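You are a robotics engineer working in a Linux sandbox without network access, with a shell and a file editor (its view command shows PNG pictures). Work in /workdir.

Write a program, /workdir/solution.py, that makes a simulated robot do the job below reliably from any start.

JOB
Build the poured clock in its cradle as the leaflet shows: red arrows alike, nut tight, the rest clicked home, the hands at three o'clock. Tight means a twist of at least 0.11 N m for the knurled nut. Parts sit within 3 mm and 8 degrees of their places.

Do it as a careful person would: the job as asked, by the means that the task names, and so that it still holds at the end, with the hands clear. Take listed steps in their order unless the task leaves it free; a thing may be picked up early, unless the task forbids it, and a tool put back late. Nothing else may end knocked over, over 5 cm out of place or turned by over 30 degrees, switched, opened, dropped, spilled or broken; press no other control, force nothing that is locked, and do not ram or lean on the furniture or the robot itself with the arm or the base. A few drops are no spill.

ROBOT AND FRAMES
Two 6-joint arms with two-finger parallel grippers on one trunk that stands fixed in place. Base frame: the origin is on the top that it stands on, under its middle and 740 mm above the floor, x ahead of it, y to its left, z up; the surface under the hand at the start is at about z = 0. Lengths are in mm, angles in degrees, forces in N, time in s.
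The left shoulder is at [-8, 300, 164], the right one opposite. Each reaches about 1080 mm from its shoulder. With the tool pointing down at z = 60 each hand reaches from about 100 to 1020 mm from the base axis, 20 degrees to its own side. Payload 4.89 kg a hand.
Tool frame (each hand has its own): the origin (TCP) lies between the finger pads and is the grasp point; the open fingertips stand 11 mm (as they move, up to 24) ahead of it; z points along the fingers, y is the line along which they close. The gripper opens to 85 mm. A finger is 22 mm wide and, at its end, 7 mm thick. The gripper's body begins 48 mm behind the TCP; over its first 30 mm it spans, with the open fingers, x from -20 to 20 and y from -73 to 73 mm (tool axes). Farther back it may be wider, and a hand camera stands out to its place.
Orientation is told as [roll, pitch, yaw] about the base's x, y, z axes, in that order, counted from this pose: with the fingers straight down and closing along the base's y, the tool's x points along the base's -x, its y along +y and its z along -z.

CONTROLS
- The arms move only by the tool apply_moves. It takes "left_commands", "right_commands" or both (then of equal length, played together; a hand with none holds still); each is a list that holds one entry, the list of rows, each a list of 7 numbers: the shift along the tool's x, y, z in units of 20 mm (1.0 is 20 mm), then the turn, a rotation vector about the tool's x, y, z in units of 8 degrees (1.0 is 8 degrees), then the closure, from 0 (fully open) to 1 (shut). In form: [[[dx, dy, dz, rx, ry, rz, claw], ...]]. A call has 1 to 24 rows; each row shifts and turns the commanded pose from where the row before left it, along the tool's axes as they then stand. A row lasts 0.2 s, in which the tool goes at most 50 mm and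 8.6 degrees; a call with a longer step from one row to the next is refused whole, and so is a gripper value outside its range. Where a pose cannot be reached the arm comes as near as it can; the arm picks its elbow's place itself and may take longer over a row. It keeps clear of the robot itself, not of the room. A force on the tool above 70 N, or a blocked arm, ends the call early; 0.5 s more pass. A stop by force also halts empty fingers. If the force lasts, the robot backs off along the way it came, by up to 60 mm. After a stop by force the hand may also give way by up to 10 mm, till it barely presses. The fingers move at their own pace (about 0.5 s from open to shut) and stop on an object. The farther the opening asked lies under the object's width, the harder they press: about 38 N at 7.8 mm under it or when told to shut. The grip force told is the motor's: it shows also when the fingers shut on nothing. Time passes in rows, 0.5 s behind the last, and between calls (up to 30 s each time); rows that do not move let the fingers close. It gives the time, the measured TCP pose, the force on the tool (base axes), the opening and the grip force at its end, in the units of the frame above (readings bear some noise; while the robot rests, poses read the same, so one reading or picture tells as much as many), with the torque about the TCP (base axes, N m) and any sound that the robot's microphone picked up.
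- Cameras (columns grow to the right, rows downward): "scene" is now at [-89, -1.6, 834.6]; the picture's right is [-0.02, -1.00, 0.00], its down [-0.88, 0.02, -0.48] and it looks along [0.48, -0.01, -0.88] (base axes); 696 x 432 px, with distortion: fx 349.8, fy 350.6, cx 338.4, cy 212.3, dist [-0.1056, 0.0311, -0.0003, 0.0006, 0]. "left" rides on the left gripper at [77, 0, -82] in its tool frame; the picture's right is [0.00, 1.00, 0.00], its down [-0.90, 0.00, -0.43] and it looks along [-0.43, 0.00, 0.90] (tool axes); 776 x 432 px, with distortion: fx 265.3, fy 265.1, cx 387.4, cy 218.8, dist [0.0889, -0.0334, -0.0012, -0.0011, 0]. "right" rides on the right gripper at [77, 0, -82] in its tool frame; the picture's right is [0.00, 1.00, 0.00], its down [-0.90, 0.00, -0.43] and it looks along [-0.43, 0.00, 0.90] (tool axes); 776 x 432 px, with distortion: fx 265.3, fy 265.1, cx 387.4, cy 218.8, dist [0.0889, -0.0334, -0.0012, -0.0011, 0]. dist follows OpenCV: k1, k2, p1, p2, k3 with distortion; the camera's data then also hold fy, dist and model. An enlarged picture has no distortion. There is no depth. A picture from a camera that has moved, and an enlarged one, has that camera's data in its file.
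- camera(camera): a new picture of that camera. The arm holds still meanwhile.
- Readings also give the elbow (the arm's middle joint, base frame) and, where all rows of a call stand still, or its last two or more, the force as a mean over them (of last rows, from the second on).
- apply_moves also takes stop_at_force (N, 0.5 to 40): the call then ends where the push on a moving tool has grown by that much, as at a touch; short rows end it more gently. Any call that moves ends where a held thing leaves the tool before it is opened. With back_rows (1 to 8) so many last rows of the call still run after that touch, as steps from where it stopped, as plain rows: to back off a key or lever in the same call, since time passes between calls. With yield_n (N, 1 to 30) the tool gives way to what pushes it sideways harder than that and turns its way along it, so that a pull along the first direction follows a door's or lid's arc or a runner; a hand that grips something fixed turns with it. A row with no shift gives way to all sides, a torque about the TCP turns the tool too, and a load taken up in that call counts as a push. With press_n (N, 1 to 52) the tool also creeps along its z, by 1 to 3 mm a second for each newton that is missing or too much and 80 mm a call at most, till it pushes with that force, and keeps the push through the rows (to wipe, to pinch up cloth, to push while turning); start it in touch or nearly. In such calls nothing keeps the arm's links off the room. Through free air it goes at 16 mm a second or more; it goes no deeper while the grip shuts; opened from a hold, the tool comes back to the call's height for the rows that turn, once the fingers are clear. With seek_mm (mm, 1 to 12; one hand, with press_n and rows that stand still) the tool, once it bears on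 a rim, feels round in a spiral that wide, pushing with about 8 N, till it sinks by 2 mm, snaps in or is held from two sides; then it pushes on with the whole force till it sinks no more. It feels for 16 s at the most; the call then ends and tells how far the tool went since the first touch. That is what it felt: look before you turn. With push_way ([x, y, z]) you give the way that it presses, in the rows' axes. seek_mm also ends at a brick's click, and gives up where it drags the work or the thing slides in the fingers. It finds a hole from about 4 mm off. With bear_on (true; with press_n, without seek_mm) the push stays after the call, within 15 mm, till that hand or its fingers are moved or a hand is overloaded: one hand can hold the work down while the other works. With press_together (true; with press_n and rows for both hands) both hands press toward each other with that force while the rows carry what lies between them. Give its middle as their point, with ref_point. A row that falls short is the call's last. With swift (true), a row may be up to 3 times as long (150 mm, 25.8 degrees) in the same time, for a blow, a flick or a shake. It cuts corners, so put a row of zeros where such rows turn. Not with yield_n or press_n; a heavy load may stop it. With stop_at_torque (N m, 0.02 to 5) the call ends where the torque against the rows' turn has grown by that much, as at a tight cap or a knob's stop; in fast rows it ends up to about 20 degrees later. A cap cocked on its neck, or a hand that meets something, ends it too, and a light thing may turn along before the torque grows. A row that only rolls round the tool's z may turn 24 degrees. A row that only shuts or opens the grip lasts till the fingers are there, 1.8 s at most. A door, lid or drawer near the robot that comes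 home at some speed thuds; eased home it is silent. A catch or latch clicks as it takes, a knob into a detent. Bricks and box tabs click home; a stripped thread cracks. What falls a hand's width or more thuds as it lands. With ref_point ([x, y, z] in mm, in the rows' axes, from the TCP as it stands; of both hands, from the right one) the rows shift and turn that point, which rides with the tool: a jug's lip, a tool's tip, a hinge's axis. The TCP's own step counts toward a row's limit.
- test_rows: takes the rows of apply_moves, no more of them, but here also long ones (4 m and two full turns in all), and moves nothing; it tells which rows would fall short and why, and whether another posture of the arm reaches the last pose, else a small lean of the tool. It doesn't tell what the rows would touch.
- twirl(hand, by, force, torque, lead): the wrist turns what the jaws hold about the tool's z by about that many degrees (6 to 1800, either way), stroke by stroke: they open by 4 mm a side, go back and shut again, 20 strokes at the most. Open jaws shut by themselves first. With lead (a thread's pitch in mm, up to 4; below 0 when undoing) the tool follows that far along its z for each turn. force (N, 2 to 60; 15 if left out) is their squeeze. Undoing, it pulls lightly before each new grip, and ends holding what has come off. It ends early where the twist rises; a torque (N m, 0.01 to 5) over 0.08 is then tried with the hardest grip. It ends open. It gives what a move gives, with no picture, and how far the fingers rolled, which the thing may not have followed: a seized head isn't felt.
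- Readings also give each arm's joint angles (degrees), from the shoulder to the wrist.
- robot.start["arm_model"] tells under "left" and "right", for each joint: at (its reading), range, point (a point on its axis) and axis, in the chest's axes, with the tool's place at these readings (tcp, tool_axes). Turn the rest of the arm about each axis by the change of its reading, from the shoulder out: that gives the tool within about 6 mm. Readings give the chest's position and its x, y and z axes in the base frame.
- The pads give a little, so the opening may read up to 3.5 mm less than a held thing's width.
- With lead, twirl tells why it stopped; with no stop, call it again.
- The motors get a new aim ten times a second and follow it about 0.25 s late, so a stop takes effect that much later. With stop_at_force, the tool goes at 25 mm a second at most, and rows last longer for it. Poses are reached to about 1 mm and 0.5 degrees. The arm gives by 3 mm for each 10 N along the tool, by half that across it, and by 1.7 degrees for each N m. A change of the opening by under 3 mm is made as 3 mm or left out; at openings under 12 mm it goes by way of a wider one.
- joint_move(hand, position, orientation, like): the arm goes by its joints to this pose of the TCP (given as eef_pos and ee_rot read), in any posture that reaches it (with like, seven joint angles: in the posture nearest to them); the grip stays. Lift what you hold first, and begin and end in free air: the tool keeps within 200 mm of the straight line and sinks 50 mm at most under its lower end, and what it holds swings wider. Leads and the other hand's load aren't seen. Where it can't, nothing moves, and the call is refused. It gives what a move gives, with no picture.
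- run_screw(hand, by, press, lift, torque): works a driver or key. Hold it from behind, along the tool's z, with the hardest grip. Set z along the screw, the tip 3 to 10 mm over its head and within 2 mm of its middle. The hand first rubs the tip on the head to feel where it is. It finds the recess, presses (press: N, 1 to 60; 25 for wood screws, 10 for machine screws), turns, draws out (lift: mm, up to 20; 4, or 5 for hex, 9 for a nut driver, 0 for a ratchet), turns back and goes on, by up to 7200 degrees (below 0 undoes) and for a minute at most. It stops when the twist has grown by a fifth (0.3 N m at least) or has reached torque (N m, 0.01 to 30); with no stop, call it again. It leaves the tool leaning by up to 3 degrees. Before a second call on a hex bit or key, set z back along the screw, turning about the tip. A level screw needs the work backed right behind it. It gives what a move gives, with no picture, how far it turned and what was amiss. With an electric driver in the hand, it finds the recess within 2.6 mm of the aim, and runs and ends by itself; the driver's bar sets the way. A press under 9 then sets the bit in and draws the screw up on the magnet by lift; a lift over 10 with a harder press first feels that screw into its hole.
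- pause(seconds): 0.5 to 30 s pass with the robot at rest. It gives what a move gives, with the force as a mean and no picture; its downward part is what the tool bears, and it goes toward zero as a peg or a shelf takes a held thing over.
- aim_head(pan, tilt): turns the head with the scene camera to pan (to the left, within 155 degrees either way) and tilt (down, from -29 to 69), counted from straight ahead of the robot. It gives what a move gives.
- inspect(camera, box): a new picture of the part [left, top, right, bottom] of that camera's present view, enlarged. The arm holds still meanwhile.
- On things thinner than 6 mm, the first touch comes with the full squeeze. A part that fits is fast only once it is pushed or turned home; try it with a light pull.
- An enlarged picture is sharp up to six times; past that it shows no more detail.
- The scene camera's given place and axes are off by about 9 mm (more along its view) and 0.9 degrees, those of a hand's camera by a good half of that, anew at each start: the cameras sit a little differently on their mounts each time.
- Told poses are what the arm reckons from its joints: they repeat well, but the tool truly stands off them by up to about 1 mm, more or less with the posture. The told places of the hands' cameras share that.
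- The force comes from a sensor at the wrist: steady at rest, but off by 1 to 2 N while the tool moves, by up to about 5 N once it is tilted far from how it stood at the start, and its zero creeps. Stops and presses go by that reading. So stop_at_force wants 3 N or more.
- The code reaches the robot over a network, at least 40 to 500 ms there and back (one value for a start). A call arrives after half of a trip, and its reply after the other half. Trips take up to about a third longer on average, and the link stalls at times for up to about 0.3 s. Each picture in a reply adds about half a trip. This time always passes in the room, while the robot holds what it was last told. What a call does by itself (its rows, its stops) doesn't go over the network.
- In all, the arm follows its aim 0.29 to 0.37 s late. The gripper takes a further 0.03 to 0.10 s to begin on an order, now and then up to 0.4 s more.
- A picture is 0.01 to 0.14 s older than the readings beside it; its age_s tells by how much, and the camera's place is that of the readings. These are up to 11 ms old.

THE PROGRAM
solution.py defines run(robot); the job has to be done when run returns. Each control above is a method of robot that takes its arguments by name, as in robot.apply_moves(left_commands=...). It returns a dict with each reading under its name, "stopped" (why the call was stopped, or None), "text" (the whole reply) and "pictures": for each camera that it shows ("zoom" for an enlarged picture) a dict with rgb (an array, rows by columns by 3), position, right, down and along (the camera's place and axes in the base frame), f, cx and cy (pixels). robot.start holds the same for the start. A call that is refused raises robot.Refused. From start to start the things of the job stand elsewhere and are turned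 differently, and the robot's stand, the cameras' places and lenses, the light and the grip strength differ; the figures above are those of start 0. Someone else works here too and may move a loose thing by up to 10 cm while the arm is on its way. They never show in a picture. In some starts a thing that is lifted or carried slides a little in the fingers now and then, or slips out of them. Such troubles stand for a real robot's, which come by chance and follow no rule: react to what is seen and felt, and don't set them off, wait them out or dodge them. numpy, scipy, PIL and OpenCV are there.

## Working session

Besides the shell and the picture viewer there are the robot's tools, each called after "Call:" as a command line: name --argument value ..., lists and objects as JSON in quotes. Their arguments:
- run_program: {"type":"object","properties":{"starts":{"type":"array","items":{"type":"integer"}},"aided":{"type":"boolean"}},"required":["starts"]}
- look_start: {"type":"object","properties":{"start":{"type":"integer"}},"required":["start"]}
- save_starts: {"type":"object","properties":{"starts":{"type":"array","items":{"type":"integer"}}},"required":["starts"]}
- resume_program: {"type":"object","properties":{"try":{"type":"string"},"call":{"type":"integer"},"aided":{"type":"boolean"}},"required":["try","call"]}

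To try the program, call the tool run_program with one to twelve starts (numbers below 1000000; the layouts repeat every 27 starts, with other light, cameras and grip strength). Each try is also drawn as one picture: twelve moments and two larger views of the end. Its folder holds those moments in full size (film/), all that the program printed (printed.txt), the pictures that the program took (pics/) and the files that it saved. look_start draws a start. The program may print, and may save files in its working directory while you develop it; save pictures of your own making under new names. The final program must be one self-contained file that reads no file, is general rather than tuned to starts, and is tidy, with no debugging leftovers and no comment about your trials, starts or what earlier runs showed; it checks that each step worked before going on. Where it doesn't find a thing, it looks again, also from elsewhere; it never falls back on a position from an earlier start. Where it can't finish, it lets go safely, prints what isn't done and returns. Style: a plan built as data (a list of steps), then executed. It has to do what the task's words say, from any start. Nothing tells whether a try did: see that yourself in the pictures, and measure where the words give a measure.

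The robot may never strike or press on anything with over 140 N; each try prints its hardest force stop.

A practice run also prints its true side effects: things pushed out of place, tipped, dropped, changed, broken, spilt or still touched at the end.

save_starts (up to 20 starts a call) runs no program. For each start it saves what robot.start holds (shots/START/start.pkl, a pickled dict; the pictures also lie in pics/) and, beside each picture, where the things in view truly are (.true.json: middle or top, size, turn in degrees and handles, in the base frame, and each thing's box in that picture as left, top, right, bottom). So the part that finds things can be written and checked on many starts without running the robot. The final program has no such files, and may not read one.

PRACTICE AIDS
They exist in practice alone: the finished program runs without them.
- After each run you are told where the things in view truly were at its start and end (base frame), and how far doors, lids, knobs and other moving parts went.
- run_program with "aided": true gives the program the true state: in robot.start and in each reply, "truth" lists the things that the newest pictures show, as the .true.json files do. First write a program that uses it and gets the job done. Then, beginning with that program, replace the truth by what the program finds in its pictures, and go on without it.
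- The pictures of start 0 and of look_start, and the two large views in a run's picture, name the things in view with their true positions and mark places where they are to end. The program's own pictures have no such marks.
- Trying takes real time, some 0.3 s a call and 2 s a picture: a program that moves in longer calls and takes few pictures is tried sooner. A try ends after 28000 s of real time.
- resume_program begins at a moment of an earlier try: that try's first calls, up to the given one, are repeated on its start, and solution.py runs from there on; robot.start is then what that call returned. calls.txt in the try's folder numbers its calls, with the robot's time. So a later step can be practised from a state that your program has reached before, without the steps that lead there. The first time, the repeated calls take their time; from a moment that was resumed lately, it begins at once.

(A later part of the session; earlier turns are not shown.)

```bash
cd /workdir; ls; wc -l src/*; cat src/05_const* src/15_arm* src/40_rig*
```

```text
__pycache__
dev
pics
runs
shots
solution.py
src
start0
tmp
    31 src/00_head.py
    18 src/05_const.py
   113 src/10_geom.py
    94 src/15_arm.py
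    68 src/20_parts.py
   180 src/25_room.py
    50 src/26_hand.py
    66 src/30_view.py
    79 src/32_fit.py
   151 src/33_outline.py
    98 src/34_find.py
   243 src/35_spot.py
   219 src/40_rig.py
   251 src/45_scout.py
   279 src/50_plan.py
   261 src/55_handle.py
   111 src/58_face.py
   240 src/60_build.py
  2552 total
FULL_GAP = 85.2
TRAVEL_HEIGHT = 145.0

RACK_TOP = 14.0
RACK_HOLE_RADIUS = 3.8
RACK_HOLES = np.array([(x, y, 0.0) for x in (-40, 0, 40) for y in (-60, -20, 20, 60)])


PEG = 7.0
FACE_RADIUS, FACE_THICKNESS, FACE_TOP = 100.0, 9.0, 69.0
RING_RADIUS, SOCKET_RADIUS = 5.7, 3.2
SOCKETS = 80.0 * np.array([(np.cos(a), -np.sin(a), 0.0) for a in np.radians(np.arange(0, 360, 30))])


PLATE_RADIUS, PLATE_TOP, NEST_FLOOR = 103.8, 9.0, 44.0
PAD = 22.0
CLOCK_ZONE = 125.0
LEAFLET_HALF = 210.0
# ---------------------------------------------------------------- arms

def gap_between(points, radii, others, other_radii):
    """The least distance between two sets of balls."""
    return float((cdist(points, others) - np.reshape(radii, (-1, 1)) - other_radii).min())


class Arm:
    """Kinematics of one arm, in the posture family that it starts in."""

    JOINTS = [0, 1, 3, 4, 5, 6]

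    def __init__(self, model, chest):
        self.zero = np.array(model["at"])[self.JOINTS]
        self.range = np.array(model["range"])[self.JOINTS]
        self.points = chest.to_base(np.array(model["point"])[self.JOINTS])
        self.axes = np.array([unit(a) for a in np.array(model["axis"])[self.JOINTS] @ chest.R.T])
        self.tool = Pose(chest.to_base(model["tcp"]), chest.R @ np.array(model["tool_axes"]).T)
        self.base = self.points[0]
        a6, a7 = self.axes[4], self.axes[5]
        along = np.linalg.lstsq(np.stack([a6, -a7], 1), self.points[5] - self.points[4], rcond=None)[0][0]
        self.wrist = self.points[4] + along * a6
        self.wrist_in_tool = self.tool.to_local(self.wrist)
        self.wrist_offset = along
        self.flip = np.sign(np.cross(self.axes[3], a7) @ a6)
        self.links = self.model_links()

    def solve(self, pose):
        """Joint angles for a tool pose, or None where it is out of reach."""
        a1, a2, a4, a5, a6, a7 = self.axes
        wrist = pose.to_base(self.wrist_in_tool)
        reach, offset = apart(wrist, self.base), (self.wrist - self.base) @ a2
        if reach < abs(offset) + 5:
            return None
        ahead = np.cross(a2, UP)
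        now = np.arcsin(offset / reach) - np.arcsin(offset / apart(self.wrist, self.base))
        swing = bearing(wrist - self.base) - bearing(self.wrist - self.base) - np.degrees(now) * np.cross(ahead, a2)[2]
        undo = turn(UP, -swing)
        wrist = self.base + undo @ (wrist - self.base)
        spin = undo @ pose.R @ self.tool.R.T
        cross = np.cross(a5, spin @ a7)
        if norm(cross) < 0.15:
            return None
        new6 = self.flip * unit(cross)
        flat = lambda v: v - a2 * (v @ a2)
        upper, fore = flat(self.points[2] - self.points[1]), flat(self.points[4] - self.points[2])
        goal = flat(wrist - self.wrist_offset * new6 - self.points[1])
        cosine = (goal @ goal - upper @ upper - fore @ fore) / (2 * norm(upper) * norm(fore))
        if abs(cosine) > 0.995:
            return None
        bend = np.degrees(np.arccos(cosine)) - angle_about(a4, upper, fore)
        lift = angle_about(a2, upper + turn(a4, bend) @ fore, goal)
        pitch = angle_about(a2, a6, new6)
        tip = angle_about(new6, turn(a2, pitch) @ a7, spin @ a7)
        roll = angle_about(spin @ a7, new6, spin @ a6)
        change = vec(swing * a1[2], lift, bend, (pitch - lift - bend) * (a5 @ a2), tip, roll)
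        middle = self.range.mean(1)
        return middle + wrap(self.zero + change - middle)

    def room(self, pose):
        """Degrees left to the nearest joint limit; negative where the pose cannot be taken."""
        q = self.solve(pose)
        return -1.0 if q is None else float(np.minimum(q - self.range[:, 0], self.range[:, 1] - q).min())

    def model_links(self):
        """Balls that fill the links, as rows of the link's number, the middle and the radius."""
        base, shoulder, elbow, forearm_end, wrist, flange = self.points
        out, on, down = unit(shoulder - base), unit(self.wrist - wrist), unit(flange - self.wrist)
        rods = [(1, base - 100 * UP, base + 20 * UP, 60), (2, shoulder - 100 * out, shoulder + 20 * out, 60),
                (2, shoulder, elbow + 131 * out, 50), (3, elbow + 20 * out, elbow + 140 * out, 55), (3, elbow, forearm_end, 38),
                (4, forearm_end - 20 * out, forearm_end + 120 * out, 40), (5, wrist - 10 * on, self.wrist, 40),
                (5, self.wrist - 20 * down, flange, 40)]
        return np.array([(link, *point, radius) for link, a, b, radius in rods
                         for point in np.linspace(a, b, int(norm(b - a) / 20) + 2)])

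    def balls(self, pose):
        """The arm with its tool at a pose, as middles and radii of balls."""
        points, change = self.links[:, 1:4].copy(), self.solve(pose) - self.zero
        for i in (4, 3, 2, 1, 0):
            moved = self.links[:, 0] > i
            points[moved] = (points[moved] - self.points[i]) @ turn(self.axes[i], change[i]).T + self.points[i]
        return points, self.links[:, 4]

    def leeway(self, pose):
        """How much farther than the robot demands the wrist and the hand stay from the links nearer to the shoulder."""
        (points, radii), link = self.balls(pose), self.links[:, 0]
        return min(gap_between(points[link <= 2], radii[link <= 2], points[link >= 4], radii[link >= 4]) - 46,
                   gap_between(points[link <= 3], radii[link <= 3], pose.to_base(hand_outline()), 0) - 20)

    def can_take(self, pose):
        """Whether a pose is in reach, with the arm not folded so far that it meets itself."""
        return self.room(pose) > 3 and self.leeway(pose) > 0


# ---------------------------------------------------------------- moving and looking

class Rig:
    """The robot's controls in terms of base-frame poses."""

    def __init__(self, robot):
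        self.robot = robot
        self.state = dict(robot.start)
        chest = Pose(np.array(self.state["chest position"]), np.array(self.state["chest axes"]).T)
        self.arms = {h: Arm(self.state["arm_model"][h], chest) for h in HANDS}
        self.aim = {h: self.pose(h) for h in HANDS}
        self.claw = {h: 1 - min(self.gap(h), FULL_GAP) / FULL_GAP for h in HANDS}
        self.lens = {name: View.of(picture) for name, picture in self.state["pictures"].items()}
        self.mount = {h: Pose(self.pose(h).to_local(self.lens[h].camera.p), self.pose(h).R.T @ self.lens[h].camera.R)
                      for h in HANDS}
        self.parked = {h: Pose(vec(330, SIDE[h] * 600, 360), tool_down(0)) for h in HANDS}
        self.tall = []
        self.clicked = False
        self.correction = {name: Pose(np.zeros(3), np.eye(3)) for name in self.lens}

    def pose(self, hand):
        angles = Rotation.from_euler("xyz", self.state[hand + "_ee_rot"], degrees=True)
        return Pose(np.array(self.state[hand + "_eef_pos"], float), angles.as_matrix() @ tool_down(0))

    def gap(self, hand):
        return self.state[hand + "_finger_gap"]

    def force(self, hand):
        return np.array(self.state.get(hand + "_mean force", self.state[hand + "_force"]), float)

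    def call(self, control, **arguments):
        reply = getattr(self.robot, control)(**arguments)
        if "time_s" in reply:
            self.state = reply
        self.clicked |= bool(re.search("snap|click", str(reply.get("heard"))))
        return reply

    def row(self, hand, start, end):
        shift, spin = start.to_local(end.p) / 20, turn_between(start.R, end.R) / 8
        return [float(x) for x in (*shift, *spin, self.claw[hand])]

    def play(self, paths, rest=0, **options):
        """Runs one row to each pose of the paths; tells why it ended early, or None."""
        count = max(len(path) for path in paths.values()) + rest
        paths = {h: [self.aim[h]] + path + [(path or [self.aim[h]])[-1]] * (count - len(path)) for h, path in paths.items()}
        for first in range(0, count, 24):
            last = min(first + 24, count)
            rows = {h + "_commands": [[self.row(h, *path[i:i + 2]) for i in range(first, last)]]
                    for h, path in paths.items()}
            stopped = self.call("apply_moves", **rows, **options)["stopped"]
            row = re.search(r"row (\d+).*on the row's line", stopped or "")
            for hand, path in paths.items():
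                now, self.aim[hand] = self.pose(hand), path[last]
                if row:
                    self.aim[hand] = nearest_on(path[first:first + int(row[1]) + 1], now)
                elif stopped or "press_n" in options:
                    self.aim[hand] = now
                elif norm(now.p - path[last].p) > 16 or norm(turn_between(now.R, path[last].R)) > 5:
                    self.aim[hand], stopped = now, "fell short"
            if "left the tool" in (stopped or ""):
                raise Lost("a part slipped out of the fingers")
            if stopped:
                return stopped
        return None

    @staticmethod
    def line(start, end, step=45.0, spin=8.0):
        change = turn_between(start.R, end.R)
        count = int(max(1, np.ceil(norm(end.p - start.p) / step), np.ceil(norm(change) / spin)))
        return [between(start, end, t) for t in np.arange(1, count + 1) / count]

    def move(self, hand, pose, step=45.0, rest=0, **options):
        return self.play({hand: self.line(self.aim[hand], pose, step)}, rest, **options)

    def move_both(self, goals, step, rest=0, **options):
        """Takes both hands in step along straight lines."""
        shares = np.linspace(0, 1, max(len(self.line(self.aim[h], goals[h], step)) for h in HANDS) + 1)[1:]
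        return self.play({h: [between(self.aim[h], goals[h], share) for share in shares] for h in HANDS}, rest, **options)

    def settle(self, hand, pose):
        """Brings a hand in free air to a pose, making up for any drift of the commanded pose."""
        for _ in range(2):
            now = self.pose(hand)
            if norm(now.p - pose.p) < 0.8 and norm(turn_between(now.R, pose.R)) < 0.45:
                return
            if norm(self.aim[hand].p - pose.p) < 0.01 and norm(turn_between(self.aim[hand].R, pose.R)) < 0.01:
                self.aim[hand] = between(self.aim[hand], now, 0.75)
            self.move(hand, pose, rest=2)

    def touch(self, hand, pose, force=4.0, step=3.0):
        """Goes gently to a pose or until something is in the way; tells how far short of it the hand is."""
        self.move(hand, pose, step, stop_at_force=force)
        if norm(self.pose(hand).p - self.aim[hand].p) > 2:
            self.aim[hand] = self.pose(hand)
        return norm(self.aim[hand].p - pose.p)

    def press(self, hand, force, rows=8, **options):
        """Pushes straight down with a force."""
        down = [float(x) for x in -self.aim[hand].R[2]]
        return self.play({hand: [self.aim[hand]] * rows}, press_n=force, push_way=down, **options)

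    def withdraw(self, hand, shift):
        """Moves off whatever the hand bears on, and learns where the commanded pose has got to."""
        self.move(hand, self.aim[hand].shifted(shift), step=20, rest=2)
        self.aim[hand] = self.pose(hand)

    def reaches(self, hand, pose, solids):
        """Whether an arm can take a pose with its links clear of the other, parked arm and of some solids."""
        arm, other = self.arms[hand], OTHER[hand]
        if not arm.can_take(pose):
            return False
        points, radii = arm.balls(pose)
        outer = arm.links[:, 0] > 2
        whole = np.r_[points, pose.to_base(hand_outline())], np.r_[radii, np.zeros(len(hand_outline()))]
        return ((clearance(solids, points[outer]) - radii[outer]).min() > 12
                and gap_between(*whole, *self.arms[other].balls(self.parked[other])) > 58)

    def can_follow(self, paths):
        """Whether the joints allow the paths and the robot stays clear of itself on them."""
        rows = {}
        for hand, path in paths.items():
            arm, path = self.arms[hand], [self.aim[hand]] + path
            angles = [arm.solve(pose) for pose in path]
            if any(q is None for q in angles) or np.abs(np.diff(angles, axis=0)).max() > 45:
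                return False
            if min(arm.room(pose) for pose in path[1:]) < min(1.5, arm.room(path[0])):
                return False
            if clearance(self.tall, np.array([pose.to_base(hand_skin(40, 12)) for pose in path[1:]])).min() < 4:
                return False
            path = [path[i] for i in np.unique(np.linspace(0, len(path) - 1, 25).round().astype(int))]
            rows[hand + "_commands"] = [[self.row(hand, a, b) for a, b in zip(path, path[1:])]]
        try:
            return "short" not in self.call("test_rows", **rows)["text"]
        except self.robot.Refused:
            return False

    def route(self, hand, goal, then=(), height=TRAVEL_HEIGHT):
        """A path over everything on the table to a pose, from which the poses in then can follow."""
        start = self.aim[hand]
        (lean0, yaw0), (lean1, yaw1) = lean_and_yaw(start.R), lean_and_yaw(goal.R)
        if apart(start.p, goal.p) < 12 and norm(turn_between(start.R, goal.R)) < 12:
            height = 0.0
        height += 2.5 * max(norm(lean0) - 45, norm(lean1) - 45, 0)
        first, last = (at_height(p, max(p[2], height)) for p in (start.p, goal.p))
        onward = [p for a, b in zip([goal, *then], then) for p in self.line(a, b)]
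        middle = (first + last) / 2
        detours = [middle, vec(330, middle[1], middle[2]), vec(280, SIDE[hand] * 130, middle[2] + 40),
                   vec(380, middle[1] * 0.6, middle[2] + 90)]
        for via, swing in product(detours, sorted(wrap(yaw1 - yaw0) + vec(-360, 0, 360), key=abs)[:2]):
            length = norm(via - first) + norm(last - via)
            count = int(np.ceil(max(length / 42, (abs(swing) + norm(lean1 - lean0)) / 8, 1)))
            knot = norm(via - first) / max(length, 1e-6)
            path = self.line(start, Pose(first, start.R)) if norm(first - start.p) > 1 else []
            for t in np.arange(1, count + 1) / count:
                p = [np.interp(t, [0, knot, 1], column) for column in np.array([first, via, last]).T]
                lean = Rotation.from_rotvec(lean0 + (lean1 - lean0) * t, degrees=True).as_matrix()
                path.append(Pose(np.array(p), lean @ tool_down(yaw0 + swing * t)))
            path += self.line(path[-1], goal) if norm(last - goal.p) > 1 else []
            if self.can_follow({hand: path + onward}):
                return path
        return None

    def travel(self, hand, goal, rest=0, height=TRAVEL_HEIGHT):
        path = self.route(hand, goal, height=height)
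        if path is None:
            raise Trouble(f"the {hand} hand has no way to {goal.p.round()}")
        self.follow(hand, path, rest)

    def follow(self, hand, path, rest=0):
        stopped = self.play({hand: path}, rest)
        if stopped:
            raise Trouble(f"the {hand} hand was held up: {stopped}")

    def park(self, hand):
        goal = self.parked[hand]
        if norm(self.aim[hand].p - goal.p) < 20:
            return
        if path := self.route(hand, goal):
            return self.follow(hand, path)
        self.move(hand, Pose(at_height(self.aim[hand].p, 330), self.aim[hand].R))
        self.call("joint_move", hand=hand, position=list(map(float, goal.p)), orientation=[0, 0, 0],
                  like=list(map(float, np.insert(self.arms[hand].solve(goal), 2, 0))))
        self.aim[hand] = self.pose(hand)

    def by_nearness(self, point):
        """The hands, the one that suits a point best first."""
        return sorted(HANDS, key=lambda hand: apart(point, self.arms[hand].base) + 0.15 * apart(point, self.aim[hand].p))

    def twirl(self, hand, angle, torque, lead):
        """Turns what is between the jaws stroke by stroke; tells whether it got as tight as asked."""
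        reply = self.call("twirl", hand=hand, by=angle, force=15, torque=torque, lead=lead)
        self.aim[hand] = self.pose(hand)
        self.set_gap(hand, self.gap(hand))
        return "rose to the torque" in (reply["stopped"] or "")

    def set_gap(self, hand, gap):
        self.claw[hand] = float(np.clip(1 - gap / FULL_GAP, 0, 1))

    def grip(self, hand, gap):
        self.set_gap(hand, gap)
        self.play({hand: [self.aim[hand]]})
        return self.gap(hand)

    def camera_at(self, hand, pose):
        mount = self.mount[hand]
        return replace(self.lens[hand], camera=Pose(pose.to_base(mount.p), pose.R @ mount.R))

    def look(self, camera, point=None, zoom=1.0):
        """A picture of that camera, enlarged round a point."""
        lens = self.lens[camera]
        if camera in HANDS:
            lens = self.camera_at(camera, self.pose(camera)).mounted(self.correction[camera])
        size = vec(*lens.rgb.shape[1::-1])
        half = size / zoom / 2
        middle = size / 2 if point is None else np.clip(lens.project(point), half, size - half)
        reply = self.call("inspect", camera=camera, box=[float(x) for x in (*(middle - half), *(middle + half))])
        return View.of(reply["pictures"]["zoom"]).mounted(self.correction[camera])
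```

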